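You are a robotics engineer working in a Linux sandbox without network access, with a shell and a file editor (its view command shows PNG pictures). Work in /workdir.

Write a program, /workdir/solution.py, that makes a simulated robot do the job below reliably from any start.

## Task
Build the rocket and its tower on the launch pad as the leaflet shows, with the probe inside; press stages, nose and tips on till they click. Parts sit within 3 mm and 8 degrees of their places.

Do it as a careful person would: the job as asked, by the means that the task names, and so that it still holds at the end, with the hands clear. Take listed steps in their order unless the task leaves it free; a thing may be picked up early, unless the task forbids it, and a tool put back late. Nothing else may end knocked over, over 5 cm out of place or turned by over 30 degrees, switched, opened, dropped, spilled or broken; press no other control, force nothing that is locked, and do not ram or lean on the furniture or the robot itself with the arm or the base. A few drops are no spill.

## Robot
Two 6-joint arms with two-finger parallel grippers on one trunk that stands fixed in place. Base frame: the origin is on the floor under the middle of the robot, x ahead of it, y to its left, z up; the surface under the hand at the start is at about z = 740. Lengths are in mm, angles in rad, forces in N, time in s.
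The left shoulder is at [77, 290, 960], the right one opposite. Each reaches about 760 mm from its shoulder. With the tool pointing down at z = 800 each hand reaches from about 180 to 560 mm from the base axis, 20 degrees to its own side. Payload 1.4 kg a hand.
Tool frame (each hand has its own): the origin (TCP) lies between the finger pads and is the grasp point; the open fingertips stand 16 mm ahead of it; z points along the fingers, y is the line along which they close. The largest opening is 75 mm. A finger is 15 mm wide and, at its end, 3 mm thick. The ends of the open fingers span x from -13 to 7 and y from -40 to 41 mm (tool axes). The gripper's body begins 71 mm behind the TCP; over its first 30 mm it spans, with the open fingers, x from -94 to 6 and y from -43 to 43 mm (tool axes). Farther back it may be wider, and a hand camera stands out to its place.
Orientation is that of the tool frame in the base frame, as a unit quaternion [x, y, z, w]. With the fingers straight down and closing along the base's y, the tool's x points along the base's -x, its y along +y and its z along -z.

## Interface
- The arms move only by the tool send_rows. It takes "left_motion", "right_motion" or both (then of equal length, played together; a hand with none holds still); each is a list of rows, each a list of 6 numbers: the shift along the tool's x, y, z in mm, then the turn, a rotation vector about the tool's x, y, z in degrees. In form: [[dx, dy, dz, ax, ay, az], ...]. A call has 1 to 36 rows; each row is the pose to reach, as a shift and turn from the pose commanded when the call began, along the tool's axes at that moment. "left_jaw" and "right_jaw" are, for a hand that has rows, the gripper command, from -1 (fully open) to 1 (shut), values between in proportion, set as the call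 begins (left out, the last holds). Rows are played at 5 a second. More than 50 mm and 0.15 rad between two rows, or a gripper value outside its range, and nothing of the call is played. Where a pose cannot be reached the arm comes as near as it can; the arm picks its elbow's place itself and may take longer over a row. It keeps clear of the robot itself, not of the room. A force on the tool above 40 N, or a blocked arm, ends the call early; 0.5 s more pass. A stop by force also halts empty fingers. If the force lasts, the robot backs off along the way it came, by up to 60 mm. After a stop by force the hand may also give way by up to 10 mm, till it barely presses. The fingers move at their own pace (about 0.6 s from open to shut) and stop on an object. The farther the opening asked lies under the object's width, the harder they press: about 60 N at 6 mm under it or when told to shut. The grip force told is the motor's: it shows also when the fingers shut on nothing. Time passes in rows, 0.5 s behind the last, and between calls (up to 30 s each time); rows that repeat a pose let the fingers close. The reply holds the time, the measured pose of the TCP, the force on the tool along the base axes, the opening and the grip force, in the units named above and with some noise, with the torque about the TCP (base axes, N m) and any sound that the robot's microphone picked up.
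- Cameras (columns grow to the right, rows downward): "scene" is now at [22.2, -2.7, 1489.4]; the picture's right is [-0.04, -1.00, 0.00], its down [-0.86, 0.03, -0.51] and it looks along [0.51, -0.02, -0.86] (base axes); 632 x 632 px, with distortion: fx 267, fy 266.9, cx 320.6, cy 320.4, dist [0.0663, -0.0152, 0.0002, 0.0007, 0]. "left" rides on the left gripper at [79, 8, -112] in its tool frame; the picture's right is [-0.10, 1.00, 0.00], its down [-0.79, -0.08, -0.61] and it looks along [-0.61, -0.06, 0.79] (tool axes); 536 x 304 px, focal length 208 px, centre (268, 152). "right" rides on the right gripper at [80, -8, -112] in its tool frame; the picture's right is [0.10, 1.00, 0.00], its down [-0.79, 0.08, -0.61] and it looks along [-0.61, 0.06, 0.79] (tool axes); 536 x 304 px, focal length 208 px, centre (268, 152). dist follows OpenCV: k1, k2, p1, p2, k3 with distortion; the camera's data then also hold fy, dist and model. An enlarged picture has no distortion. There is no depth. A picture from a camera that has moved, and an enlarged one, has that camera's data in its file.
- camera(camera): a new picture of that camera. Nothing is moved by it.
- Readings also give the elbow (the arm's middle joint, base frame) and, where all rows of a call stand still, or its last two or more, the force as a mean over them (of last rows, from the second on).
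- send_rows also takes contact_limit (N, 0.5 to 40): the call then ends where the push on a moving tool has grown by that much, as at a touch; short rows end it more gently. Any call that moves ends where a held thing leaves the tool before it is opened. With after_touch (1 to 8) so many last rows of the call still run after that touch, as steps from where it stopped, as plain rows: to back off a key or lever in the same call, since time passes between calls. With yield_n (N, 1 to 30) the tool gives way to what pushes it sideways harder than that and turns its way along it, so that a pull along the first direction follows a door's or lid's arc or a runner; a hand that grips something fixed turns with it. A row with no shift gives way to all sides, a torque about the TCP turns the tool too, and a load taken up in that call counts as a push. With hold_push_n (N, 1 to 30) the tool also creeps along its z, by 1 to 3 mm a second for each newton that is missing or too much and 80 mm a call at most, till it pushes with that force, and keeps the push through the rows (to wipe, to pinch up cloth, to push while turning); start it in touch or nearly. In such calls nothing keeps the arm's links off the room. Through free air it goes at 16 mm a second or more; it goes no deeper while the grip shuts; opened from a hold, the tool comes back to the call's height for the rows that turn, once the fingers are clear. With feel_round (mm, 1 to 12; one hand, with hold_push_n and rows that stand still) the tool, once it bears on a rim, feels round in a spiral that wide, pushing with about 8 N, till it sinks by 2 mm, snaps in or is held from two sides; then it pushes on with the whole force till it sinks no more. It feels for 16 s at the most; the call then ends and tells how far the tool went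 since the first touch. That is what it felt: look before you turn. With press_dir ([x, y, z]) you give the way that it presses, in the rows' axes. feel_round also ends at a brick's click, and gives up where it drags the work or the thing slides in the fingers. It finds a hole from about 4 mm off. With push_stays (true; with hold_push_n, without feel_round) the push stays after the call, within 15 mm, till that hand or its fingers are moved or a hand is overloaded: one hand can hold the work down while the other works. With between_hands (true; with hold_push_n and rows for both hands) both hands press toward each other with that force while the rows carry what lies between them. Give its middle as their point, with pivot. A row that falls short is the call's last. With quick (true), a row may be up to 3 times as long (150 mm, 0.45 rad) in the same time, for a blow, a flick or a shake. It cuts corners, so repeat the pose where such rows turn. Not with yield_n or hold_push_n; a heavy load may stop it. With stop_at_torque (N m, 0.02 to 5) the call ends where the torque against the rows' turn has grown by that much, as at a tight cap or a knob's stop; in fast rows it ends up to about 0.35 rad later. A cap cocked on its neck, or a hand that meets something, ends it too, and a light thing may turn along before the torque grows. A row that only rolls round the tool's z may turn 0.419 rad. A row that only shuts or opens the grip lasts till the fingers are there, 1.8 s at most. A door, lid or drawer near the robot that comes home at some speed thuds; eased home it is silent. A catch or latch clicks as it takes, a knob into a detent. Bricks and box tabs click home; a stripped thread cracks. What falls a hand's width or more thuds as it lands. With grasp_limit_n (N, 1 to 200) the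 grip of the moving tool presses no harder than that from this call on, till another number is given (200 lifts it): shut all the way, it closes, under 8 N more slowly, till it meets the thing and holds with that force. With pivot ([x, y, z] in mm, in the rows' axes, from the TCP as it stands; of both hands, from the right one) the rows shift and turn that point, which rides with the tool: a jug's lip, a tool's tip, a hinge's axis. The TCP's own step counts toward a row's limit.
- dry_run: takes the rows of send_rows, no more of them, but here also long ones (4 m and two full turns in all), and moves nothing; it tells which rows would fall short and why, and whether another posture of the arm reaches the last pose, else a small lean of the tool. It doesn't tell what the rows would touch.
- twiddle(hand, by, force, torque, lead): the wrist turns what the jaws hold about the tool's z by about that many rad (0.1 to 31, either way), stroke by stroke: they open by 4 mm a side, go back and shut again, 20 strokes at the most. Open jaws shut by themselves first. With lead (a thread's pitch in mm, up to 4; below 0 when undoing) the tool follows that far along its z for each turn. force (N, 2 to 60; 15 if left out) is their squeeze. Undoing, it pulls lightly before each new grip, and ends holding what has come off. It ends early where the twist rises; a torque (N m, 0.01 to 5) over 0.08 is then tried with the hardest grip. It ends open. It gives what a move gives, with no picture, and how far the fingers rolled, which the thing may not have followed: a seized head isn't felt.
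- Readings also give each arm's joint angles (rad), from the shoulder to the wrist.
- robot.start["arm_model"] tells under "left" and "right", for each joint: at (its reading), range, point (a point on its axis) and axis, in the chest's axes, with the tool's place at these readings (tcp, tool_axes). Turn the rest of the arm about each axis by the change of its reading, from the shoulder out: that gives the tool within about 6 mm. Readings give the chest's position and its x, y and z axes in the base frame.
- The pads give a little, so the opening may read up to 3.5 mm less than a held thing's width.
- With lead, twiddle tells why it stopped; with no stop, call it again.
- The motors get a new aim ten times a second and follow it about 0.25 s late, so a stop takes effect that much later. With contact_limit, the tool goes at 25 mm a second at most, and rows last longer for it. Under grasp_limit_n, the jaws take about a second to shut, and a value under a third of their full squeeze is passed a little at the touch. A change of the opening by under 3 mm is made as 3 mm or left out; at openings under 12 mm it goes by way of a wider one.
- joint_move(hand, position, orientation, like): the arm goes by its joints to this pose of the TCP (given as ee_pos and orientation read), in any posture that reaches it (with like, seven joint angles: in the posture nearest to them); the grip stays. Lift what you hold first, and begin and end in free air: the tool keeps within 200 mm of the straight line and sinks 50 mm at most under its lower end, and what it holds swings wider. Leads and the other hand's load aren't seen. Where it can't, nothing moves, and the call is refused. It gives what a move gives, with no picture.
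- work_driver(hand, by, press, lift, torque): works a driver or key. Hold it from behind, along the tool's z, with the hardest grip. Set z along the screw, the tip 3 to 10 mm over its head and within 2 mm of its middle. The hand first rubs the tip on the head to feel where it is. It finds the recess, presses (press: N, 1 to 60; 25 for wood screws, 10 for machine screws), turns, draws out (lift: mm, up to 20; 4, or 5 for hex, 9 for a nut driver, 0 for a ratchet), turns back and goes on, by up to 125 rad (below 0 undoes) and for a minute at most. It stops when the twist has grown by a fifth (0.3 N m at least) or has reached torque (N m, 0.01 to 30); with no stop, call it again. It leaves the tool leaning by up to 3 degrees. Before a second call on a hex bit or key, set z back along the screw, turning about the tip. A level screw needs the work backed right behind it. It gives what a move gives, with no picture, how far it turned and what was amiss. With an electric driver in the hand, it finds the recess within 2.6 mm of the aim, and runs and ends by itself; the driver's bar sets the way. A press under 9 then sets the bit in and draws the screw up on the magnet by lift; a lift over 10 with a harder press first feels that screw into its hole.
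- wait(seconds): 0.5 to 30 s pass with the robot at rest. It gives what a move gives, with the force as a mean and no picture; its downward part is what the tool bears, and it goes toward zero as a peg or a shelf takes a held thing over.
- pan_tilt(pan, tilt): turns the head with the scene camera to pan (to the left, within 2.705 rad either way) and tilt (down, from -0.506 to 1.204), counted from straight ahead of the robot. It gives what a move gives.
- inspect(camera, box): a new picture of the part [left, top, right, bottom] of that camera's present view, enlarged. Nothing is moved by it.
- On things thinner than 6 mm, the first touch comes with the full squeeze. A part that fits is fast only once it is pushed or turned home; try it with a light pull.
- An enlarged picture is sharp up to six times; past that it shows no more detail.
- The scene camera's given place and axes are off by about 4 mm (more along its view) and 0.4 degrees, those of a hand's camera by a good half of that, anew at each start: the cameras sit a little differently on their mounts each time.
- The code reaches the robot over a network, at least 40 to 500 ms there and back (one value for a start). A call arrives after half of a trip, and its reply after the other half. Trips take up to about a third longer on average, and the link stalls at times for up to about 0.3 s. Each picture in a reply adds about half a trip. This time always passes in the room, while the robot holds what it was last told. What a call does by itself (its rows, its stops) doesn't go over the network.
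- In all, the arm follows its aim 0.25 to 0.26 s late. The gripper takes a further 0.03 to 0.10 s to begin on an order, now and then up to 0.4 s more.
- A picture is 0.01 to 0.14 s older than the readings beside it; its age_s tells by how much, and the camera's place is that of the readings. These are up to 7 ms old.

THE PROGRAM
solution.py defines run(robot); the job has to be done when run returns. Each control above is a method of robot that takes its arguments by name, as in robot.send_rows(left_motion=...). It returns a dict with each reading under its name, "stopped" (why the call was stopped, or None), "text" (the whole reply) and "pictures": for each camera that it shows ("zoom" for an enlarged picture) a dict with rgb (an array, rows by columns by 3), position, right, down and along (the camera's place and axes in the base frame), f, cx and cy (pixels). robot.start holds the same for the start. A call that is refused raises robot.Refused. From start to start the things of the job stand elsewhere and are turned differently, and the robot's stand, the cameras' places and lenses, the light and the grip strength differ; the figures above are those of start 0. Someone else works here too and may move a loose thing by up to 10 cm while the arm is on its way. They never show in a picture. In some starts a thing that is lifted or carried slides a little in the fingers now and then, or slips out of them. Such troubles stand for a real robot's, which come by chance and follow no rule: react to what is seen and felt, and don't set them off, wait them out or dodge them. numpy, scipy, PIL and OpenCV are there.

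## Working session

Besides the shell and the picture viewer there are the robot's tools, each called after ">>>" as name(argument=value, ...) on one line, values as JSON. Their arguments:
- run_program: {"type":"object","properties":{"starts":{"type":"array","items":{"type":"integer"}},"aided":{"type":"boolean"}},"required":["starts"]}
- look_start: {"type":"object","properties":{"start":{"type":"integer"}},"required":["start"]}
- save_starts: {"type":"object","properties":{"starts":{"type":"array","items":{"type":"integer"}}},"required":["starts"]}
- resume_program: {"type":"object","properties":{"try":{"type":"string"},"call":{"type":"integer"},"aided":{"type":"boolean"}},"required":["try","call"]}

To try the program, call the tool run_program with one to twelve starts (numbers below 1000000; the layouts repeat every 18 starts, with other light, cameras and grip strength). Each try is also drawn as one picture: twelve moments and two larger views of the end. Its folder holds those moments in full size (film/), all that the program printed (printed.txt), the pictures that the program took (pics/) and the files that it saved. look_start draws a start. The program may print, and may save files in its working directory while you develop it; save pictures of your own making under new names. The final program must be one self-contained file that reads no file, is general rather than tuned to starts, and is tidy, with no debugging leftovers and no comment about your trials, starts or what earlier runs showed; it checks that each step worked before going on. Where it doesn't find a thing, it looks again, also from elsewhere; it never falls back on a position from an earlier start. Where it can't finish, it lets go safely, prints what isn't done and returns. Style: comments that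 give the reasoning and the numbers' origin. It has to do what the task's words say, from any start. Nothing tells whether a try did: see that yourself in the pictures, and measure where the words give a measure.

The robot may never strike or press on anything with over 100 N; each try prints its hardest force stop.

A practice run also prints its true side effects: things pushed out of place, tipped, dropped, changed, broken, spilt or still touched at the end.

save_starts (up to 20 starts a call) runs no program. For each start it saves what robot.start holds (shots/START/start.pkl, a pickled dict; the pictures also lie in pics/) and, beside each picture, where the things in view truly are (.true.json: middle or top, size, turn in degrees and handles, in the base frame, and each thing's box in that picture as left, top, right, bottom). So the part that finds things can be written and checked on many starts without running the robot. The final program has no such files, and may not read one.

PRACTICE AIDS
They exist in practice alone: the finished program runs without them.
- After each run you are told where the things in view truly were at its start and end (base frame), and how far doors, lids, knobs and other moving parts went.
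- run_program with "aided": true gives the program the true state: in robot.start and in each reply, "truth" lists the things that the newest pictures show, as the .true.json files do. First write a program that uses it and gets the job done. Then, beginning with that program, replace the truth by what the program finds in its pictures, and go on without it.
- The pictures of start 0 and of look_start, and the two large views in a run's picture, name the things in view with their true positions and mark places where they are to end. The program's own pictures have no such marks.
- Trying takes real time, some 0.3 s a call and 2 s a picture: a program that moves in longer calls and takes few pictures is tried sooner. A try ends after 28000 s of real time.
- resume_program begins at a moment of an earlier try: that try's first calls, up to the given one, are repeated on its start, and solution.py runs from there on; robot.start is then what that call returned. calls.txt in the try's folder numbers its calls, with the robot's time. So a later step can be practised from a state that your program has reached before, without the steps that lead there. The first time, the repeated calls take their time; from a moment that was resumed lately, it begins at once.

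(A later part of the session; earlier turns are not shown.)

```bash
cd /workdir && wc -l src/*.py hooks.py body.py && ls runs | tail -5 && cat mk2.sh resume.sh v.sh body.py
```

```text
    77 src/p0_head.py
   162 src/p1_shapes.py
   119 src/p2_kinematics.py
   145 src/p3_edges.py
   192 src/p4_parts.py
   175 src/p5_belief.py
   279 src/p6_arm.py
   208 src/p7_plan.py
   211 src/p8_find.py
   268 src/p8b_scene.py
   497 src/p9_job.py
    71 hooks.py
     7 body.py
  2411 total
025_start7
026_start0
026_start2
026_start5
026_start7
#!/bin/bash
cd /workdir; cat src/p*.py hooks.py $1 > solution.py; python3 -m py_compile solution.py
#!/bin/bash
# resume.sh RUN CALL : builds a solution.py that goes on from that checkpoint
cat > tmp/body_resume.py <<F
def run(robot):
    job=DEV.restore('/workdir/runs/$1/ck/$2.pkl',Spy(robot))
    try:
        job.build();job.finish()
    except Exception:
        DEV.log(traceback.format_exc());raise
    DEV.log('end',DEV.clock())
F
./mk2.sh tmp/body_resume.py
#!/bin/bash
# compact view of a log: v.sh run [from-pattern] [lines]
sed -n "/${2:-.}/,\$p" runs/$1/log.txt | grep -v "found\|  pic \|travel\|stops so far" | awk '/hover/{h++;next} /slide|press/{n++;last=$0;next} {if(h)printf "      (%d hovers)\n",h; if(n)printf "      (%d) %s\n",n,last; h=0;n=0;print}' | sed 's/  */ /g' | cut -c1-${W:-130} | grep -v "lifted True\|gripped" | head -${3:-60}
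def run(robot):
    job=Job(Spy(robot))
    try:
        job.prepare();job.build();job.finish()
    except Exception:
        DEV.log(traceback.format_exc());raise
    DEV.log('end',DEV.clock())
```

```bash
cd /workdir && cat src/p9_job.py
```

```text
# ---------------------------------------------------------------------------
# Fitting a part into its seat
# ---------------------------------------------------------------------------

IN_HAND = spread((0.7, 1.5, 0.7), 1.0)          # just after the grip, along the tool's axes
IN_SEAT = spread((0.5, 0.5, 1.0), (0.25, 0.25, 0.4))    # the seats have about 0.3 mm of play
HOME = 1.5      # mm over its place up to which a part counts as seated: half of what the task allows


class Fitting:
    """Brings the part in a hand to `place` in the frame of `host`, or to `short` mm over it."""

    def __init__(self, scene, arm, host, place, short):
        self.scene, self.arm, self.host, self.place, self.short = scene, arm, host, place, short
        self.body, self.kind = arm.held, arm.held.kind
        self.foot = np.array([3.0 if self.kind is FIN else 0, 0, 0])    # the middle of what enters the seat
        self.clicks, self.hold = arm.clicks, arm.held.T

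    def seat(self):
        return self.host.world() @ self.place

    def tool_at(self, height):
        return self.seat() @ shift(0, 0, height) @ inverse(self.body.T)

    def offset(self):
        return apply(inverse(self.seat()) @ self.body.world(), self.foot) - self.foot

    def level(self):
        return self.offset()[2]

    def entered(self):
        """Within 7 mm sideways a part that misses its seat stands on it. A tip grips its stud from
        2 mm down, and gets no farther till it is pressed."""
        return (self.level() < self.kind.depth - (1 if self.kind.clicks else 2.5)
                and np.linalg.norm(self.offset()[:2]) < 7)

    def look(self):
        """Measures the part and the seat in one picture: what is wrong with the arm then drops out."""
        scene, arm = self.scene, self.arm
        scene.check_hold(arm)
        below = apply(self.seat(), self.kind.shape.corners - [0, 0, 25])
        picture = scene.picture(arm, np.vstack([scene.outline(self.body), below[below[:, 2] > TABLE_Z]]))
        built = [body for body in scene.bodies() if body.built]
        scene.orient(picture, arm, built, spread(0.1, 0.4))
        self.body.loosen(0.1 * IN_HAND, inverse(self.body.T) @ shift(*PINCH))
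        return self.body in scene.observe(picture, arm.camera, built + [self.body])

    def check_grip(self):
        """With the part slid in the fingers, the hand may not fit in beside the seat any more."""
        if np.linalg.norm(twist_of(shift(*-PINCH) @ self.body.T @ inverse(self.hold) @ shift(*PINCH)) / spread(5, 3)) > 1:
            raise Mishap(f'the {self.kind.name} has slid in the fingers')

    def note(self, what):  # dev
        DEV.log('   ', what, self.offset(), twist_of(inverse(self.seat()) @ self.body.world())[:3] / DEG, 'F', DEV.force(self.arm))  # dev

    def approach(self):
        for body in self.host.line()[:-1]:
            body.loosen(0.4 * IN_SEAT)
        self.host.doubts = 0
        self.scene.travel(self.arm, self.arm.joints_above(self.tool_at(self.kind.depth + 4), 18))
        self.scene.look_round(self.arm)
        if not self.look():
            self.arm.sound = False
            raise Setback(f'the {self.kind.name} does not show in the hand')
        if self.host.doubts > 1:
            raise Mishap(f'the {self.host.kind.name} is not as it was left')
        self.check_grip()

    def align(self, aside):
        """Hovers 5 mm over the seat, such that the shoulder alone can lower the part onto it, `aside` of its
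        middle: one joint moves far more truly than six. Gives the shoulder's turn for that."""
        arm, depth = self.arm, self.kind.depth
        arm.line_to(shift(*aside) @ self.tool_at(depth + 6), 8.0)
        looked = False
        for k in range(18):
            miss, J = arm.miss(shift(*aside) @ self.tool_at(depth), apply(self.body.T, self.foot))
            gap, drop = -miss[5], J[:, 1] / -J[5, 1]
            # The chamfers take in about 1 mm; what the joints cannot do at once is asked for less and less.
            allowed = spread((1.0, 1.0, 30 if self.kind.round else 1.2), 0.45) * (1 + 0.08 * k)
            weigh = (np.eye(6) + np.outer(drop, np.eye(6)[5])) / allowed[:, None]
            weigh[5, 5] = 1 / 4
            DEV.log('    hover', ((miss - gap * drop) / spread(1, 1))[:5], gap, looked)  # dev
            if gap < 1.5:
                arm.follow([arm.q + np.eye(6)[1] * (5 - gap) / J[5, 1]], 4.0)
                looked = False
            elif k > 0 and not arm.nudge(miss - 5 * drop, J, weigh):
                looked = False
            elif looked and k > 0:
                break
            else:
                self.look()
                looked = True
        self.check_grip()
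        if np.linalg.norm((miss - gap * drop)[3:]) > 4:
            raise Setback(f'the {self.kind.name} does not come over its seat')
        return (max(gap, 0) + 3) / -J[5, 1]

    def push(self, q, force, jab=False):
        return self.arm.push(q, -force * self.seat()[:3, 2], apply(self.body.T, self.foot), jab)

    def joints_toward(self, height):
        """The joints for another level, with the part left where the seat has guided it sideways."""
        change = self.arm.joints_for(self.tool_at(height)) - self.arm.joints_for(self.tool_at(self.level()))
        return self.arm.q + np.nan_to_num(change)

    def slide(self, forces):
        """Pushes the part down 6 mm at a time, with the next force whenever it has stuck."""
        forces = list(forces)
        while forces and (level := self.level()) > self.short + 0.7:
            self.push(self.joints_toward(max(level - 6, self.short - 1)), forces[0])
            self.note('slide %d' % forces[0])  # dev
            if level - self.level() < 1.5:
                forces.pop(0)
        self.push(self.arm.q, 1.5)
        self.arm.loosen(0.15 * DEG)
        self.look()
        self.note('slid')  # dev

    def enter(self):
        """The camera judges distance least well, so later tries begin a little farther or nearer."""
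        away = unit((self.seat() - self.arm.camera.world())[:3, 3] * [1, 1, 0])
        for aside in (0, 1.0, -1.0):
            turn = self.align(aside * away)
            self.arm.follow([self.arm.q + np.eye(6)[1] * turn], 4.0, free=False)
            self.note('landed')  # dev
            self.slide((4, 6, 8, 11))
            if self.kind.clicks and aside < 0 and not self.entered():
                self.slide((16, 22))
            if self.entered() or self.arm.clicks > self.clicks:
                return
            self.body.loosen(0.5 * IN_HAND, inverse(self.body.T) @ shift(*PINCH))
        self.arm.line_to(self.tool_at(self.kind.depth + 15))
        self.arm.sound = False
        raise Setback(f'the {self.kind.name} does not go in')

    def press(self, regripped):
        """Ever harder till the click. A stretched arm counts as blocked once it has pushed with about 28 N
        for 0.4 s: what is needed beyond that is given in short jabs. A hand that lies nearly level is
        blocked by half as much: it only sets the part on, to be taken again from above."""
        arm, q, blocked = self.arm, self.joints_toward(-1), False
        most = 28 / strain(arm.q[None], apply(inverse(arm.base), self.seat()[:3, 3]))[0] ** 0.25
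        for force in (12, 16, 20, 24, 28, 33, 38, 43) if regripped or most > 18 else (0.75 * most,):
            if blocked and arm.clicks == self.clicks:
                self.push(q, min(18, 0.75 * most))
            if arm.clicks == self.clicks:
                blocked |= not self.push(q, force, jab=blocked)
                self.note('press %d' % force)  # dev
        self.push(arm.q, 1.5)
        arm.loosen(0.2 * DEG)

    def run(self):
        scene, arm, body = self.scene, self.arm, self.body
        try:
            if not (regripped := self.entered()):
                self.approach()
                self.enter()
            if self.kind.clicks:
                self.press(regripped)
            elif self.level() > self.short + HOME:
                self.slide((8, 12, 16))
        finally:
            body.clicked |= arm.clicks > self.clicks
        # What is let go short of its place may slide on.
        level = 0 if body.clicked else max(self.level(), 0)
        self.push(arm.q, 0)
        body.put(self.host, self.place @ shift(0, 0, level / 3), spread((1, 1, 2), (0.6, 0.6, 1.5 + level / 2)))
        scene.release(arm)
        self.note('left')  # dev


# ---------------------------------------------------------------------------
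# The job
# ---------------------------------------------------------------------------

Route = collections.namedtuple('Route', 'cost body arm grip width sound target turn short')


class Job(Scene):
    MOVES_A_STEP = 24       # picks, put-downs and setbacks after which a step is given up

    def __init__(self, robot):
        super().__init__(robot)
        self.placed = [None] * len(STEPS)
        self.pad.built = True
        self.troubles, self.attempt = [], None
        self.moves = collections.Counter()

    # -- the leaflet --

    def open_steps(self):
        return [step for step, body in enumerate(self.placed) if not (body and body.built)]

    def host(self, step):
        return self.pad if STEPS[step][1] is None else self.placed[STEPS[step][1]]

    def goal(self, step):
        host = self.host(step)
        return (host.world() if host else self.goal(STEPS[step][1])) @ STEPS[step][2]

    def loose(self):
        return [body for body in self.bodies() if not body.built and body.kind is not RACK]

    def room_at(self, step, body):
        """The room when a step has come: earlier parts are in the rocket then, and gone from the table."""
        earlier = [k for k in self.open_steps() if k < step]
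        gone = {STEPS[k][0] for k in earlier} - {STEPS[step][0]}
        return np.vstack([b.kind.room(b.world()) for b in self.bodies() if b is not body and (b.built or b.kind not in gone)]
                         + [STEPS[k][0].room(self.goal(k)) for k in earlier] + [self.clutter])

    # -- choosing --

    def route(self, body, step, detours=True):
        """The next leg on the cheapest way of a body to its seat in a step."""
        kind, room, later = body.kind, self.room(body), self.room_at(step, body)
        held = isinstance(body.parent, Arm)
        router = Router(self.arms, kind, self.troubles, body if held else None)
        start = router.hand(body.parent) if held else router.station(body.world(), room)
        target = end = router.seat(self.goal(step), later)
        now = step == self.open_steps()[0]
        cost = best_move(start, end)[0] if now else np.inf
        if detours and cost > 2 * MOVE_COST and np.isfinite(start.cost.min()):
            lying = [rest for rest in kind.rests[1:] if abs(rest[2, 2] - body.world()[2, 2]) < 0.09][:2]
            stations = router.between(self.spots, np.vstack([room, later]), lying)
            if kind is TOWER_ARM and now:
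                # On the tower but turned wrongly, it can be taken flatter than from the table.
                stations += [router.seat(end.T @ Q, room) for Q in QUARTERS[1:]]
            around, first = best_detour(start, end, stations)
            if around < cost:
                cost, target = around, first
        i, g = best_move(start, target)[1]
        grip = router.grips[g] if held else kind.alike[start.turn[i, g]] @ router.grips[g]
        return Route(cost, body, self.arms[i], grip, router.widths[g], router.sound[g], target,
                     kind.alike[target.turn[i, g]], target.short[i, g])

    def last_step_for(self, body):
        return [step for step in self.open_steps() if STEPS[step][0] is body.kind][-1]

    def graspable(self, body, room):
        return np.isfinite(Router(self.arms, body.kind).station(body.world(), room).cost.min())

    def make_way(self, body):
        """A route that takes off a neighbour which keeps the hand from a body; None if there is none."""
        if self.graspable(body, self.room(body)):
            return None
        for other in sorted(self.loose(), key=lambda b: np.linalg.norm((b.world() - body.world())[:2, 3]))[1:7]:
            if other.kind is not body.kind and self.graspable(body, self.room(body, other)):
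                route = self.route(other, self.last_step_for(other))
                if np.isfinite(route.cost):
                    return route

    def choose(self, step):
        """First comes any part that the growing rocket would put out of reach, then the part of this step."""
        for body in self.loose():
            if body.kind not in (FIN, STEPS[step][0]):
                later = self.last_step_for(body)
                if not self.graspable(body, self.room_at(later, body)):
                    route = self.route(body, later)
                    if route := route if np.isfinite(route.cost) else self.make_way(body):
                        return route
        options = [body for body in self.loose() if body.kind is STEPS[step][0]]
        # One that is in this seat already is finished first.
        options = [body for body in options if self.in_seat(body, step)] or options
        routes = [self.route(body, step, detours=False) for body in options]
        if min((route.cost for route in routes), default=0) > 2 * MOVE_COST:
            routes = [self.route(body, step) for body in options]
        routes = [route for route in routes if np.isfinite(route.cost)] or filter(None, map(self.make_way, options))
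        return min(routes, key=lambda route: route.cost, default=None)

    def in_seat(self, body, step, level=None):
        """Is it in this step's seat, and not over `level` mm short of home (or else: at all entered)?"""
        off = inverse(self.goal(step)) @ body.kind.nearest(body.world(), self.goal(step))
        return (np.linalg.norm(off[:2, 3]) < 3 and off[2, 3] < (level or body.kind.depth - 1)
                and np.linalg.norm(twist_of(off)[:3]) < 8 * DEG)

    def accept(self, step):
        """Ticks a step off if its part has been seen at home, having clicked where it should. One that
        will go no farther in try after try may be nearly the task's 3 mm short."""
        level = min(HOME + 0.15 * self.moves[step], 2.8)
        for body in self.loose():
            if (body.kind is STEPS[step][0] and body.parent is self.host(step) and not body.doubts
                    and body.clicked >= body.kind.clicks and self.in_seat(body, step, level)):
                body.relabel(inverse(body.T) @ body.kind.nearest(body.T, STEPS[step][2]))
                body.settle(STEPS[step][2], IN_SEAT * (1, 1, 10 if body.kind.round else 1, 1, 1, 1))
                body.built, self.placed[step] = True, body
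                return True
        return False

    # -- handling --

    def opening(self, tool, width, body):
        """As wide round a part as the neighbours allow, up to 13 mm a side."""
        room = self.room(body)
        gap = next((gap for gap in (13, 10, 7.5, 6) if np.isfinite(hand_cost(tool[None], width + 2 * gap + 2, room)[0])),
                   FINGER_GAP - 0.5)
        return min(width + 2 * gap, FULL_OPENING)

    def over(self, tool, body):
        """How far the tool has to rise for the fingertips to be over a body."""
        return self.outline(body)[:, 2].max() - apply(tool, PINCH)[2] + 10

    def check_hold(self, arm):
        """Shut on nothing, the fingers read about 0; the thinnest part, a fin, reads 3 mm. After
        a slip they may have caught the part's top where it landed."""
        body = arm.held
        if body and (arm.slipped or arm.opening < 1.5):
            self.lose(arm)
            raise Mishap(f'the {body.kind.name} is not in the hand')
        if body and abs(arm.opening - arm.width) > 2.5:
            arm.sound = False

    def lose(self, arm):
        body, arm.held, arm.slipped = arm.held, None, False
        self.rest(body, body.world(), ON_TABLE)
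        body.lost = True
        arm.grip(arm.width + 2 * FINGER_GAP)

    def pick(self, route, lift):
        arm, body, G = route.arm, route.body, route.grip
        tool = body.world() @ G
        self.travel(arm, arm.joints_above(tool, self.over(tool, body) + 15),
                    **arm.jaw(self.opening(tool, route.width, body)))
        if body not in self.look_round(arm) and not self.look_at(arm, body):
            body.doubts = 2
            raise Mishap(f'the {body.kind.name} is not where it was')
        if np.linalg.norm(twist_of(inverse(tool) @ body.world() @ G) / spread(8, 20)) > 1:
            return      # so far from where it was thought to be, it may need another grip
        arm.line_to(shift(0, 0, 1.5) @ body.world() @ G)
        if not self.look_at(arm, body):
            body.doubts = 2
            raise Setback(f'the {body.kind.name} is not between the fingers')
        axes = (body.world() @ G)[:3, :3].T
        weigh = np.zeros((7, 6))
        weigh[:3, :3], weigh[3:6, 3:], weigh[6, 5] = axes / (np.c_[2, 3, 2].T * DEG), axes / np.c_[3, 1.5, 3].T, 1 / 1.5
        for k in range(6):
            miss, J = arm.miss(body.world() @ G, PINCH)
            if arm.nudge(miss, J, weigh / (1 + 0.1 * k)):
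                break
        arm.grip(0)
        DEV.log('  gripped', arm.opening, 'after', k, miss / spread(1, 1))  # dev
        if body.parent:
            self.unsettle(body.parent, 0.3 * ON_TABLE if body.kind is FIN else IN_SEAT)
        # The pads centre the part and square it up; its place and turn in their plane stay as they were.
        pinch = shift(*PINCH)
        off = twist_of(inverse(arm.world() @ pinch) @ body.world() @ G @ pinch) * [0, 1, 0, 1, 0, 1]
        body.put(arm, pinch @ small_pose(off) @ inverse(G @ pinch), IN_HAND, G @ pinch)
        if not route.sound:
            body.loosen(spread((2, 2, 15 * (not body.kind.round)), 2), shift(*apply(G, PINCH)))
        arm.held, arm.sound, arm.width = body, route.sound, route.width - 1     # the pads give by 1 mm
        self.check_hold(arm)
        if lift:
            body.clicked = False
            arm.line_to(shift(0, 0, 25) @ arm.world(), 10.0)
            self.check_hold(arm)
            before = body.T  # dev
            arm.sound &= self.look_at(arm, body)
            DEV.log('  lifted', arm.sound, twist_of(inverse(before @ G @ pinch) @ body.T @ G @ pinch) / spread(1, 1), arm.opening)  # dev

    def release(self, arm):
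        """Opens the hand, lifts it off the part and checks that the part has stayed."""
        body, arm.held = arm.held, None
        arm.grip(self.opening(arm.world(), arm.opening + 1, body))
        arm.line_to(shift(0, 0, self.over(arm.world(), body) + 12) @ arm.world(), 10.0)
        if not self.look_at(arm, body) and not self.look_for(body):
            body.doubts = 2
            raise Setback(f'the {body.kind.name} is not where it was let go')

    def put_down(self, arm, T):
        body = arm.held
        self.travel(arm, arm.joints_above(T @ inverse(body.T), 30))
        self.check_hold(arm)
        self.look_round(arm)
        self.look_at(arm, body)
        arm.line_to(shift(0, 0, 7) @ T @ inverse(body.T), 10.0)
        # The joints' springs turn the 4 mm too many into a push of a newton or two.
        arm.line_to(shift(0, 0, -4) @ T @ inverse(body.T), 4.0, free=False)
        now = body.world()
        DEV.log('  put down', twist_of(inverse(T) @ now) / spread(1, 1), DEV.force(arm))  # dev
        arm.push(arm.q, np.zeros(3), PINCH)
        self.rest(body, shift(*(now - T)[:2, 3], 0) @ T, ON_TABLE)
        self.release(arm)

    def lay_down(self, arm):
        """For a hold that is good for nothing: lowers it on a free spot till the hand sinks no more."""
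        body, room = arm.held, self.room(arm.held)
        spots = self.spots[np.argsort(np.linalg.norm(self.spots - arm.world()[:3, 3], axis=1)
                                      - 5 * np.minimum(distances(self.spots, room), 130))]
        for spot in spots:
            T = on_table(*spot[:2], np.arctan2(*(spot - arm.base[:3, 3])[1::-1])) @ rot(1, -20 * DEG) @ TOOL_DOWN
            if all(np.isfinite(posture_cost(arm.joints_for(shift(0, 0, up) @ T))) for up in (20, 120)):
                self.travel(arm, arm.joints_above(T, 120))
                break
        for _ in range(25):
            height = arm.world()[2, 3]
            arm.line_to(shift(0, 0, -8) @ arm.world(), 4.0, free=False)
            if arm.world()[2, 3] > min(height - 3, height * (height > TABLE_Z + 30)):
                break
        self.lose(arm)
        raise Mishap(f'the {body.kind.name} has been laid down unseen')

    def advance(self, step):
        """One move toward a step: a pick, a put-down or the fitting."""
        for body in self.bodies():
            if body.parent is None and body is not self.pad:
                self.unsettle(body, 0.12 * ON_TABLE)
        holder = next((arm for arm in self.arms if arm.held), None)
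        if holder:
            self.check_hold(holder)
            body = holder.held
            route = self.route(body, step if body.kind is STEPS[step][0] else self.last_step_for(body))
        else:
            route = self.choose(step)
        if holder and (np.isinf(route.cost) or body.doubts > 3):
            self.lay_down(holder)
        if route is None or np.isinf(route.cost):
            raise Setback(f'no way is found to fit the {STEPS[step][0].name}')
        arm, body = route.arm, route.body
        self.attempt = arm, (route.target.T @ route.turn if holder else body.world()) @ route.grip
        tool = self.attempt[1]  # dev
        DEV.log('== step', step, 'deliver' if holder else 'pick', body.kind.name, arm.name, 'cost', route.cost, 'lean', round(np.degrees(np.arctan2(-tool[2, 0], -tool[2, 2]))), 'at', tool[:3, 3].round(), 'seat' if route.target.seat else 'table', 'short', route.short, 't', DEV.clock(), 'call', DEV.calls)  # dev
        if not holder:
            self.pick(route, lift=not (route.target.seat and self.in_seat(body, step)))
        elif route.target.seat:
            body.relabel(inverse(route.turn))
            Fitting(self, arm, self.host(step), inverse(self.host(step).world()) @ route.target.T, route.short).run()
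        else:
            self.put_down(arm, route.target.T @ route.turn)

    def recheck(self, body):
        """Looks again at a part that should be in a seat. If it is not home there, its step is open again."""
        body.loosen(JOLTED)
        body.built = False
        body.doubts = 0 if self.look_for(body) else 2
        if body in self.placed:
            self.accept(self.placed.index(body))

    def seek_in_seat(self, step, within):
        """A part that was last seen `within` so many mm of the step's seat may have dropped into it."""
        kind, _, place = STEPS[step]
        for body in self.unsure():
            if body.kind is kind and np.linalg.norm((body.world() - self.goal(step))[:2, 3]) < within:
                body.put(self.host(step), place @ shift(0, 0, kind.depth / 3), spread(0, (0, 0, kind.depth / 3)))
                body.lost = False
                self.recheck(body)
                body.lost = body.doubts > 0
                return

    def recover(self, step):
        """Lifts the hands, and finds what is lost or in doubt: from the hand, from the head, from all round."""
        away = [arm for arm in self.arms if np.abs(arm.q - arm.park).max() > 0.1]
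        for arm in away:
            self.check_hold(arm)
            arm.line_to(shift(0, 0, np.clip(TABLE_Z + 280 - arm.world()[2, 3], 0, 50)) @ arm.world(), 10.0)
            self.check_hold(arm)
        self.seek_in_seat(step, 15)
        for arm in away:
            self.glance(arm)
        if self.unsure():
            self.survey()
            self.search()
        host = self.host(step)
        if host.doubts > 1 and host is not self.pad:
            self.recheck(host)
        self.seek_in_seat(step, np.inf)

    def prepare(self):
        self.survey()
        if self.pad.lost:
            self.search()
        for arm in self.arms:
            self.calibrate(arm)

    def build(self):
        shaken = bool(self.unsure())
        while (steps := self.open_steps()) and self.moves[step := steps[0]] < self.MOVES_A_STEP:
            try:
                self.attempt = None
                if shaken:
                    shaken = False
                    self.recover(step)
                elif not self.accept(step):
                    DEV.checkpoint(self)  # dev
                    self.moves[step] += 1
                    self.advance(step)
            except Setback as setback:
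                DEV.log('!! SETBACK', setback)  # dev
                print('Setback:', setback)
                if self.attempt and not isinstance(setback, Mishap):
                    self.troubles.append(self.attempt)
                self.moves[step] += self.attempt is None
                shaken = True

    def finish(self):
        for arm in self.arms:
            self.park(arm)
        undone = [STEPS[step][0].name for step in self.open_steps()]
        print('Not done: ' + ', '.join(undone) if undone else 'The rocket and its tower are built.')
```

```bash
cd /workdir && cat src/p6_arm.py src/p7_plan.py
```

```text
# ---------------------------------------------------------------------------
# An arm: where its tool truly is, and how to bring it somewhere against the joints' friction
# ---------------------------------------------------------------------------

STIFFNESS = np.array([80, 80, 80, 20, 10, 10.0])            # N m/rad: torque told over the joint's lag
FRICTION = np.array([0.55, 0.5, 1.0, 0.75, 0.72, 0.68]) * DEG   # lead that keeps an unloaded joint moving
FRICTION_PER_LOAD = np.array([0, 0.09, 0, 0.4, 0, 0]) * DEG     # more of it for each N m
STEP_SCATTER = np.array([0.12, 0.25, 0.3, 0.18, 0.1, 0.11]) * DEG   # a joint sticks and slips by this much
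GIVE = np.array([0, 0.04, 0.03, 0.45, 0.5, 0]) * DEG        # the link behind a motor sags so much a N m
PLAY = np.array([0.16, 0.04, 0.01, 0.02, 0.06, 0.06]) * DEG     # and trails it by so much when driven
DRIFT = np.array([0.1, 0.06, 0.06, 0.12, 0.1, 0.1]) * DEG   # what these leave unexplained
JOINT_SETS = np.array(list(itertools.product((0.0, 1.0), repeat=6)))


def friction(q):
    return FRICTION + FRICTION_PER_LOAD * np.abs(gravity_torques(q))


class Setback(Exception):
    """Something is not as expected: the table has to be looked at again before the next try."""


class Mishap(Setback):
    """A setback that says nothing against the way that was chosen."""


class Arm:
    """In the filter it has four errors a joint: zero, give, play and a drift that fades with travel."""

    def __init__(self, robot, belief, name):
        self.robot, self.belief, self.name = robot, belief, name
        self.side = 1 if name == 'left' else -1
        self.base = shift(60, 300 * self.side, 960)
        self.shoulder = Frame(belief, None, self.base, spread((0.3, 0.7, 0.1), 3.5))
        self.errors = np.array([np.zeros(6), GIVE, PLAY, np.zeros(6)])
        self.slot = belief.enrol(self, 24)
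        belief.reset(self.slot, np.diag(np.r_[np.array([1.2, 1.2, 1.2, 2.5, 2.5, 2.5]) * DEG, 0.6 * GIVE,
                                              0.5 * PLAY, DRIFT] ** 2))
        self.stickiness = np.ones((2, 6))       # a factor on the friction, learnt for each way of turning
        self.in_step = True                     # is `aim` the pose that the robot has been commanded?
        self.q = self.aim = None
        self.held = self.width = None           # the body in the hand, and the opening that goes with it
        self.sound = self.slipped = False       # is the hold fit to seat it? has it given way?
        self.clicks = 0
        self.take_readings(robot.start)
        self.view = Picture(robot.start['pictures'][name])
        self.mount = inverse(self.base @ forward(self.q)) @ self.view.given
        self.mount_samples = 1
        self.camera = Frame(belief, self, self.mount, spread(0.3, 2.0))
        self.park = np.array([1.2 * self.side, -0.15, 0.15, -0.25, 0, 0])

    # -- where it is --

    def correct(self, step):
        self.errors += step.reshape(4, 6)

    def error_terms(self, q, lead):
        return np.array([np.ones(6), gravity_torques(q), -np.clip(lead / (0.25 * DEG), -1, 1), np.ones(6)])

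    def true_joints(self):
        return self.q + (self.errors * self.error_terms(self.q, self.aim - self.q)).sum(0)

    def world(self):
        return self.shoulder.world() @ forward(self.true_joints())

    def world_screws(self):
        return adjoint(self.shoulder.world()) @ screws(self.true_joints())

    def jacobian(self):
        J = self.shoulder.jacobian()
        J[:, self.slot] = np.tile(self.world_screws(), 4) * self.error_terms(self.q, self.aim - self.q).ravel()
        return J

    def joints_for(self, T):
        """The readings at which the tool truly has the poses T; NaN where it cannot."""
        q = backward(inverse(self.shoulder.world()) @ T)
        if q.ndim == 1 and np.isfinite(q).all():
            return q - (self.errors * self.error_terms(q, 0 * q)).sum(0)
        return q - self.errors[0]

    def calibration(self, q):
        """The true tool in the frame of the tool as it is read at the joints q."""
        return (inverse(self.base @ forward(q)) @ self.shoulder.world()
                @ forward(q + (self.errors * self.error_terms(q, 0 * q)).sum(0)))

    def set_joints(self, q, read_pose):
        """The pose that is read is finer than the joints' three decimals, and refines them."""
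        T = self.base @ forward(q)
        J = adjoint(inverse(T) @ self.base) @ screws(q) / spread(0.05, 0.1)[:, None]
        miss = twist_of(inverse(T) @ read_pose) / spread(0.05, 0.1)
        q = q + np.linalg.solve(J.T @ J + np.eye(6) / (0.05 * DEG) ** 2, J.T @ miss)
        if self.q is None:
            self.aim = q
        else:
            # The first joint crosses its play within half a degree; the rest changes with the posture.
            moved = np.abs(q - self.q)
            keep = np.exp(-moved.max() / (25 * DEG) - moved / (np.array([1, 6, 6, 3, 3, 3]) * DEG))
            drift = slice(self.slot.stop - 6, self.slot.stop)
            self.errors[3] *= keep
            self.belief.P[drift] *= keep[:, None]
            self.belief.P[:, drift] *= keep
            self.belief.P[drift, drift] += np.diag((1 - keep ** 2) * DRIFT ** 2)
        self.q = q

    def take_readings(self, reply):
        a = reply[self.name + '_joint angles']
        q = np.array([-self.side * a[0], a[1], a[3] - np.pi / 2, a[4] - np.pi / 2,
                      self.side * (a[5] - np.pi / 2), self.side * a[6]])
        self.set_joints(q, pose(Rotation.from_quat(reply[self.name + '_orientation']).as_matrix(),
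                                reply[self.name + '_ee_pos']))
        self.opening = reply[self.name + '_gripper_width']
        self.listen(reply)

    def listen(self, reply):
        self.clicks += any(line.startswith('heard') and ('snap' in line or 'click' in line)
                           for line in reply['text'].splitlines())
        DEV.reply(self, reply)  # dev

    def loosen(self, angle):
        """Under a push the links give by more than is reckoned with."""
        drift = slice(self.slot.stop - 6, self.slot.stop)
        self.belief.P[drift, drift] += angle ** 2 * np.eye(6)

    def picture(self, box=None):
        """A picture from the hand. Its pose is the freshest reading of the arm."""
        reply = self.robot.inspect(camera=self.name, box=box) if box else self.robot.camera(camera=self.name)
        picture = Picture(reply['pictures']['zoom' if box else self.name])
        self.listen(reply)
        self.mount_samples += 1
        seen = inverse(self.base @ forward(self.q) @ self.mount) @ picture.given
        self.mount = self.mount @ small_pose(twist_of(seen) / self.mount_samples)
        self.set_joints(self.q, picture.given @ inverse(self.mount))
        return picture

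    def own_shapes(self, tool):
        """What the hand's camera sees of the hand."""
        return [(shape, tool @ shift(0, side * self.opening / 2, 0))
                for shape, side in zip(FINGER_SHAPES, (1, -1))] + [(PALM_SHAPE, tool)]

    # -- moving it --

    def send(self, aims, **options):
        """Plays joint aims as rows, with more rows put in where a step is too long for one. False if it was stopped."""
        path, last = [], self.aim
        for aim in np.clip(aims, Q_MIN - [0, 0, 0.06, 0, 0, 0], Q_MAX):
            step = twist_of(inverse(forward(last)) @ forward(aim))
            n = int(max(np.linalg.norm(step[:3]) / 0.135, np.linalg.norm(step[3:]) / 45) / (3 if 'quick' in options else 1)) + 1
            path += [last + (aim - last) * (k + 1) / n for k in range(n)]
            last = aim
        for k in range(0, len(path), 36):
            rows = [twist_of(T) for T in inverse(forward(self.aim)) @ forward(path[k:k + 36])]
            DEV.extra = (self.name, self.q, self.aim, np.array(path[k:k + 36]))  # dev
            reply = self.robot.send_rows(**{self.name + '_motion': [[*map(float, r[3:]), *map(float, r[:3] / DEG)]
                                                                    for r in rows]}, **options)
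            self.aim = path[k:k + 36][-1]
            self.take_readings(reply)
            if reply['stopped'] or 'out of reach' in reply['text']:
                self.resync()
                if self.held and 'left the tool' in str(reply['stopped']):
                    self.slipped = True
                    raise Mishap(f'the {self.held.kind.name} has slipped out')
                return False
        return True

    def resync(self):
        """After a stop or a row cut short the commanded pose is not known: joint_move sets it anew."""
        T = self.base @ forward(self.q)
        self.aim = self.q
        try:
            self.take_readings(self.robot.joint_move(hand=self.name, position=T[:3, 3].tolist(),
                                                     orientation=Rotation.from_matrix(T[:3, :3]).as_quat().tolist()))
            self.in_step = True
        except self.robot.Refused:
            self.in_step = False

    def lead(self, q, way):
        """How far the aim has to run ahead of joints that turn this way (+1, -1 or 0)."""
        return way * friction(q) * np.where(way > 0, *self.stickiness)

    def follow(self, waypoints, step, free=True, **options):
        """Goes through joint waypoints at `step` mm a row (one number, or one a waypoint), speeding up and
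        slowing down gently. Where the way is `free`, how short it falls corrects the leads."""
        points = np.vstack([self.q, np.clip(waypoints, Q_MIN, Q_MAX)])
        dense = np.vstack([np.linspace(a, b, 8, endpoint=False) for a, b in itertools.pairwise(points)] + [points[-1]])
        tools = forward(dense)
        strides = np.maximum(np.linalg.norm(np.diff(tools[:, :3, 3], axis=0), axis=1),
                             np.linalg.norm(np.diff(tools[:, :3, :3], axis=0), axis=(1, 2)) * 220) + 1e-9
        along = np.cumsum(strides) - strides / 2
        limits = np.repeat(np.broadcast_to(step, len(waypoints)), 8) ** 2.0
        limits[[0, -1]] = np.minimum(limits[[0, -1]], [0.4 * limits[0], 16])
        # From row to row the pace changes by 7 mm at most.
        pace = np.sqrt((limits + 14 * np.abs(along - along[:, None])).min(1))
        rows = np.r_[0, np.cumsum(strides / pace)]
        times = np.linspace(0, rows[-1], int(rows[-1]) + 2)[1:]
        path = np.array([np.interp(times, rows, joint) for joint in dense.T]).T
        aims, way, reached = [], np.zeros(6), self.q
        for q, ahead in zip(path, np.vstack([path[1:], path[-1:]])):
            starts = np.abs(ahead - reached) > 0.06 * DEG
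            way = np.where(starts, np.sign(ahead - reached), way)
            reached = np.where(starts, q, reached)
            aims.append(q + self.lead(q, way))
        start, goal = self.q, points[-1]
        # At rest the joints are left unloaded, but for the first one: it stays on one side of its play.
        rest = np.zeros(6)
        rest[0] = 0.25 * DEG * (way[0] or np.sign(self.aim[0] - self.q[0]))
        if not self.send(aims + [aims[-1], goal + rest], **options):
            raise Setback(f'the {self.name} arm was stopped on its way')
        if not self.in_step or np.linalg.norm(twist_of(inverse(forward(goal)) @ forward(self.q)) / spread(6, 30)) > 1:
            self.resync()
            raise Setback(f'the {self.name} arm did not get where it was sent')
        if free:
            self.learn(way * (np.abs(goal - start) > 0.06 * DEG), start, goal)

    def learn(self, way, start, goal):
        """A joint that fell short needs more lead; one that did not even start, at least 0.2 degrees more."""
        short = np.clip((goal - self.q) * way, -0.5 * DEG, 0.6 * DEG)
        stuck = np.abs(self.q - start) < np.minimum(0.3 * np.abs(goal - start), 0.15 * DEG)
        more = 0.4 * np.where(stuck, np.maximum(short, 0.5 * DEG), short) / friction(goal)
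        self.stickiness = np.clip(self.stickiness + more * [way > 0, way < 0], 0.4, 2.5)

    def joints_above(self, T, height):
        """The joints for the highest pose, up to `height` mm over T, that the arm reaches."""
        for h in np.arange(height, -3, -3):
            q = self.joints_for(shift(0, 0, h) @ T)
            if np.isfinite(q).all() and (q > Q_MIN).all() and (q < Q_MAX).all():
                return q
        raise Setback(f'the {self.name} arm does not reach')

    def line_to(self, T, step=15.0, free=True):
        """Moves the tool straight to a pose, or as far toward it as the arm reaches."""
        start = self.world()
        twist = twist_of(inverse(start) @ T)
        n = int(np.linalg.norm(twist[3:]) / 8) + 1
        path = np.array([self.joints_for(start @ small_pose(twist * (k + 1) / n)) for k in range(n)])
        path = path[((path > Q_MIN - 0.03) & (path < Q_MAX + 0.03)).all(1)]
        if len(path):
            self.follow(path, step, free)

    def miss(self, T, point):
        """The turn and the shift of a point of the tool (base axes) that would bring it to T,
        and what each joint does toward them."""
        now = self.world()
        place = apply(now, point)
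        turn = Rotation.from_matrix(T[:3, :3] @ now[:3, :3].T).as_rotvec()
        return np.r_[turn, apply(T, point) - place], adjoint(shift(*-place)) @ self.world_screws()

    def nudge(self, miss, J, weigh):
        """One small correction; True if none is needed. `weigh` takes a miss to multiples of what
        is allowed. Each joint that moves adds its scatter, so the best set of joints is sought."""
        miss, J = weigh @ miss, weigh @ J
        if miss @ miss < 1:
            return True
        lever = (J * J).sum(0)
        sets = J * JOINT_SETS[:, None]
        steps = np.linalg.solve(sets.transpose(0, 2, 1) @ sets + np.diag(1e-4 * lever + 0.05 / DEG ** 2),
                                (miss @ sets)[..., None])[..., 0]
        cost = ((miss - steps @ J.T) ** 2).sum(1) + 0.5 * JOINT_SETS @ (lever * STEP_SCATTER ** 2)
        step = steps[1 + cost[1:].argmin()]
        self.follow([self.q + np.where(step == 0, 0, np.sign(step) * np.maximum(np.abs(step), 0.1 * DEG))], 15.0)
        return False

    def jaw(self, opening):
        """The option of send_rows that sets an opening (mm; 0 squeezes)."""
        return {self.name + '_jaw': float(np.clip(1 - 2 * opening / FULL_OPENING, -1, 1))}

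    def grip(self, opening):
        self.send([self.aim], **self.jaw(opening))

    def push(self, q, force, point, jab=False):
        """Aims so far beyond the joints q that their springs put a pure force (N, base axes) on a point of
        the tool. It comes and goes in small steps, since the joints do not all follow equally fast."""
        J = adjoint(shift(*-apply(self.world(), point))) @ self.world_screws()
        aim = q + J[3:].T @ force / 1000 * (1 / STIFFNESS + GIVE)
        if jab:
            return self.send([aim] * 3, quick=True)
        rows = int(np.linalg.norm(J[3:] @ (aim - self.aim)) / 7) + 2
        return self.send([*np.linspace(self.aim, aim, rows + 1)[1:], aim])


# ---------------------------------------------------------------------------
# Planning: which hand, which grip, and where to put a part down if one grip cannot do it all.
# Everything stands on the table, so a hand that is clear at a pose is clear straight above it too.
# ---------------------------------------------------------------------------

FINGER_GAP = 5.0        # mm of air on each side of a part that the open fingers need at the least
MOVE_COST = 6.0         # an extra put-down counts as much as a tight and stretched grip
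# Safety margins (mm) grow from the fingertips, whose place is known best, toward the arm.
HAND_MARGINS = np.r_[np.tile(0.8 + 0.04 * (16 - FINGER_BALLS[:, 2]), 2), np.full(len(HAND_BALLS), 5.0)]
BALL_GROUPS = [HAND_MARGINS < 1.4, (HAND_MARGINS >= 1.4) & (HAND_MARGINS < 5), HAND_MARGINS >= 5]


# Columns round the robot's crossbar, mast and arm mounts that it keeps its hands out of, mapped with dry_run.
OWN_FRAME = np.array([(0, 0, 0, 166, 480, 0, 860), (0, 0, 0, 0, 0, 61, 1600)]
                     + [(65, y, 0, 0, 0, 65, 1005) for y in (-300, 300)], float)
FRAME_BALLS = np.r_[HAND_BALLS, [(0, y, z, 10) for y in (-20, 20) for z in (8, -40)]]


def frame_air(arm, q):
    """Air between the robot's frame and the hand as the robot reckons it, less the 10 mm that an aim runs ahead."""
    tools = arm.base @ forward(q)
    centres = FRAME_BALLS[:, :3] @ tools[:, :3, :3].transpose(0, 2, 1) + tools[:, None, :3, 3]
    return (distances(centres, OWN_FRAME) - FRAME_BALLS[:, 3]).min(1) - 10


def clearances(centres, radii, room):
    """Air (n, m) round balls (n, m, 3): over the table and from the columns near them."""
    air = centres[..., 2] - TABLE_Z
    if len(centres):
        low, high = centres.min((0, 1)), centres.max((0, 1))
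        reach = room[:, 3:6].sum(1)[:, None] + radii.max() + 30
        near = room[((room[:, :2] > low[:2] - reach) & (room[:, :2] < high[:2] + reach)).all(1)
                    & (room[:, 6] > (centres[..., 2] - radii).min() - 30)]
        for k in range(0, len(centres), 64):
            air[k:k + 64] = np.minimum(air[k:k + 64], distances(centres[k:k + 64], near))
    return air - radii


def posture_cost(q):
    """Rises toward the joints' ends, where a correction or a push has no room."""
    room = np.minimum(q - Q_MIN, Q_MAX - q) - [0.05, 0.05, 0.03, 0.05, 0.06, 0.08]
    cost = (np.exp(-np.maximum(room, 0) / [0.1, 0.1, 0.22, 0.12, 0.15, 0.1]) * [2, 2, 4, 3, 3, 2]).sum(-1)
    return np.where((room > 0).all(-1), cost + 0.4 * q[..., 4] ** 2, np.inf)


def strain(q, points):
    """The robot ends a call when a joint lags by about 10 degrees. This passes 1 where a push of
    28 N (a usual click) straight down at `points`, in the arm's frame, would bring one that far."""
    frames = joint_frames(q)
    axes = np.stack([frames[:, k, :3, axis] for k, axis in enumerate(AXES)], 1)
    torques = np.cross(axes, points - frames[:, :6, :3, 3])[..., 2] * 28 / 1000
    return ((torques / STIFFNESS / (10 * DEG)) ** 4).sum(1)


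def hand_cost(tools, openings, room):
    centres, radii = hand_balls(tools, openings)
    air = clearances(centres, radii + HAND_MARGINS, room)
    least = np.array([air[:, group].min(1) for group in BALL_GROUPS])
    return np.where((least > 0).all(0), (2.5 * np.exp(-np.maximum(least, 0) / [[2], [3], [8]])).sum(0), np.inf)


class Router:
    """Weighs the ways of handling one part. `grips` are tool poses in its frame; if a hand holds it,
    that hold is the last of them. `troubles` are the (arm, tool pose) at which something has gone wrong."""

    def __init__(self, arms, kind, troubles=(), held=None):
        self.arms, self.kind, self.troubles = arms, kind, troubles
        self.grips, self.widths, self.sound = kind.grips, kind.widths, kind.sound
        if held is not None:
            # A hold that is there already is not given up for a millimetre less air at its release.
            self.grips = np.r_[self.grips, [inverse(held.T)]]
            self.widths, self.sound = np.r_[self.widths, held.parent.opening - 2], np.r_[self.sound, held.parent.sound]

    def costs(self, T, room, rise, pressed):
        """For the part at T: the cost (arm, grip) of holding it there and up to `rise` mm higher,
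        and which of its like turns gives that cost."""
        tools = T @ self.kind.alike[:, None] @ self.grips
        lean = np.arctan2(-tools[..., 2, 0], -tools[..., 2, 2])
        level = np.abs(tools[..., 2, 1])
        # The hand's camera sees a part and what is under it best at a lean of about 25 degrees.
        base = ((lean - 25 * DEG) / (35 * DEG)) ** 2 + 8 * level + 3 * ~self.sound
        possible = (level < 0.7) & (lean > -55 * DEG) & (lean < 101 * DEG)
        openings = np.broadcast_to(self.widths, base.shape)[possible] + 2 * FINGER_GAP
        tools = tools[possible]
        costs = np.full((len(self.arms),) + base.shape, np.inf)
        for cost, arm in zip(costs, self.arms):
            q = arm.joints_for(tools)
            with np.errstate(invalid='ignore'):
                c = base[possible] + np.maximum(posture_cost(q),
                                                0.7 * posture_cost(arm.joints_for(shift(0, 0, rise) @ tools)))
                if pressed:
                    c += np.fmin(strain(q, apply(inverse(arm.base), T[:3, 3])), 8)
            for trouble in (T for other, T in self.troubles if other is arm):
                c += 4 * np.exp(-(((tools - trouble)[:, :3] / [0.35, 0.35, 0.35, 30]) ** 2).sum((1, 2)))
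            ok = np.isfinite(c)
            if ok.any():
                c[ok] += hand_cost(tools[ok], openings[ok], room)
                ok = np.isfinite(c)
            if ok.any():
                air = np.minimum(clearances(*link_balls(arm.base, q[ok]), room).min(1) - 12, frame_air(arm, q[ok]))
                c[ok] += np.where(air > 0, 2 * np.exp(-np.maximum(air, 0) / 8), np.inf)
            cost[possible] = c
        return costs.min(1), costs.argmin(1)

    def station(self, T, room, rise=None, shorts=(0.0,), pressed=False):
        rise = rise or 0.5 * self.kind.height + 25
        found = [self.costs(shift(0, 0, short) @ T, room, rise - short, pressed) for short in shorts]
        costs = np.array([cost + short / 8 for (cost, _), short in zip(found, shorts)])
        best = costs.argmin(0)
        return Station(T, costs.min(0), np.choose(best, [turn for _, turn in found]), np.array(shorts)[best], False)

    def seat(self, T, room):
        station = self.station(T, room, self.kind.depth + 10, (0, 6, 12, 18) if self.kind is FIN else (0,), self.kind.clicks)
        return station._replace(cost=np.where(self.sound, station.cost, np.inf), seat=True)

    def hand(self, arm):
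        cost = np.full((len(self.arms), len(self.grips)), np.inf)
        cost[self.arms.index(arm), -1] = 0
        return Station(None, cost, None, None, False)

    def between(self, spots, room, lying):
        """Stations at the freest of the spots before each arm and between the arms, at all turns;
        with the part lying too, if it does so now."""
        air = np.minimum(distances(spots, room), 110)
        air[air < self.kind.shape.radius * 0.5 + 25] = -np.inf
        stations = []
        for y in 3 * (0, 280, -280):
            merit = air - 0.2 * np.linalg.norm(spots[:, :2] - (400, y), axis=1)
            if np.isfinite(merit.max()):
                spot = spots[merit.argmax()]
                air[np.linalg.norm(spots - spot, axis=1) < 100] = -np.inf
                for rest in [np.eye(4)] + lying:
                    stations += [self.station(on_table(*spot[:2], yaw * DEG) @ rest, room)
                                 for yaw in range(0, 360 // len(self.kind.alike) if rest[2, 2] > 0.99 else 360, 15)]
        return [station for station in stations if np.isfinite(station.cost.min())]


# A pose at which a part may be taken or left. For each arm and grip it has a cost, the like turn of the
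# part that this needs, and how far short of the pose it is let go where the fingers cannot follow (a fin).
Station = collections.namedtuple('Station', 'T cost turn short seat')


def best_move(start, end):
    cost = start.cost + end.cost
    return cost.min(), np.unravel_index(cost.argmin(), cost.shape)


def best_detour(start, end, stations):
    """The cost of the cheapest way by one or two of the stations, and the first of them."""
    if not stations:
        return np.inf, None
    costs = np.array([s.cost.ravel() for s in stations])
    onward = (costs + end.cost.ravel()).min(1)
    onward = np.minimum(onward, [((costs + c).min(1) + onward).min() + MOVE_COST for c in costs])
    total = (costs + start.cost.ravel()).min(1) + MOVE_COST + onward
    return total.min(), stations[total.argmin()]


def climb(arm, q):
    """Joints on a way up from q in steps of 20 mm: straight up, and toward the shoulder where the arm is too short."""
    T = forward(q)
    inward, back, way = -unit(T[:2, 3]), 0, [q]
    for up in range(20, 260, 20):
        while not (higher := backward(shift(*inward * back, up) @ T))[2] > Q_MIN[2] + up / 1000 and back < 300:
            back += 5
        if np.isfinite(higher).all():
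            way.append(np.clip(higher, Q_MIN, Q_MAX))
    return np.array(way)


def travel_path(arm, goal, room, load):
    """A way from where the arm is up, across and down to the joints `goal`, and the pace (mm a row)
    that the air along it allows. `load` are balls in the tool frame."""
    widened = room + [0, 0, 0, 0, 0, 80, 0]     # a thing may have been moved since it was last seen

    def survey(q):
        """The air at each of some joints, and a cost for it. A fast tool strays by centimetres."""
        tools = arm.shoulder.world() @ forward(q + arm.errors[0])
        carried = load[:, :3] @ tools[:, :3, :3].transpose(0, 2, 1) + tools[:, None, :3, 3], load[:, 3]
        centres, radii = zip(hand_balls(tools, arm.opening), link_balls(arm.base, q), carried)
        centres, radii = np.concatenate(centres, 1), np.concatenate(radii)
        air = np.minimum(clearances(centres, radii, room).min(1), frame_air(arm, q) + 10)
        unsafe = clearances(centres[:, ::4], radii[::4], widened).min(1) < 10
        return air, np.maximum(35 - air, 0) ** 2 / 15 + 200 * (air < 3) + 4 * unsafe

    def across(a, b):
        return np.linspace(a, b, int(np.abs(b - a) @ [500, 500, 400, 250, 180, 130] / 25) + 3)[1:-1]

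    def effort(a, b):
        return np.abs(b - a) @ [30, 30, 30, 12, 9, 6]

    def climbing(way):
        """Going straight up or down is safe however little air there is."""
        places = forward(way)[:, :2, 3]
        return np.cumsum(2 + np.clip(np.linalg.norm(places - places[0], axis=1) / 10, 0.05, 1) * survey(way)[1])

    ups, downs = climb(arm, arm.q), climb(arm, goal)
    leave, arrive = climbing(ups), climbing(downs)
    best = np.inf, None
    for bound, i, j in sorted((leave[i] + arrive[j] + effort(a, b), i, j)
                              for i, a in enumerate(ups) for j, b in enumerate(downs) if i % 2 == j % 2 == 0):
        if bound < best[0]:
            middle = np.vstack([ups[i], across(ups[i], downs[j]), downs[j]])
            total = bound + survey(middle)[1].sum()
            if total < best[0]:
                best = total, np.vstack([ups[1:i], middle, downs[:j][::-1]])
    DEV.log('    travel', len(best[1]), survey(best[1])[0].round()[::2].astype(int))  # dev
    return best[1], np.clip(0.8 * survey(best[1])[0], 8, 45)
```

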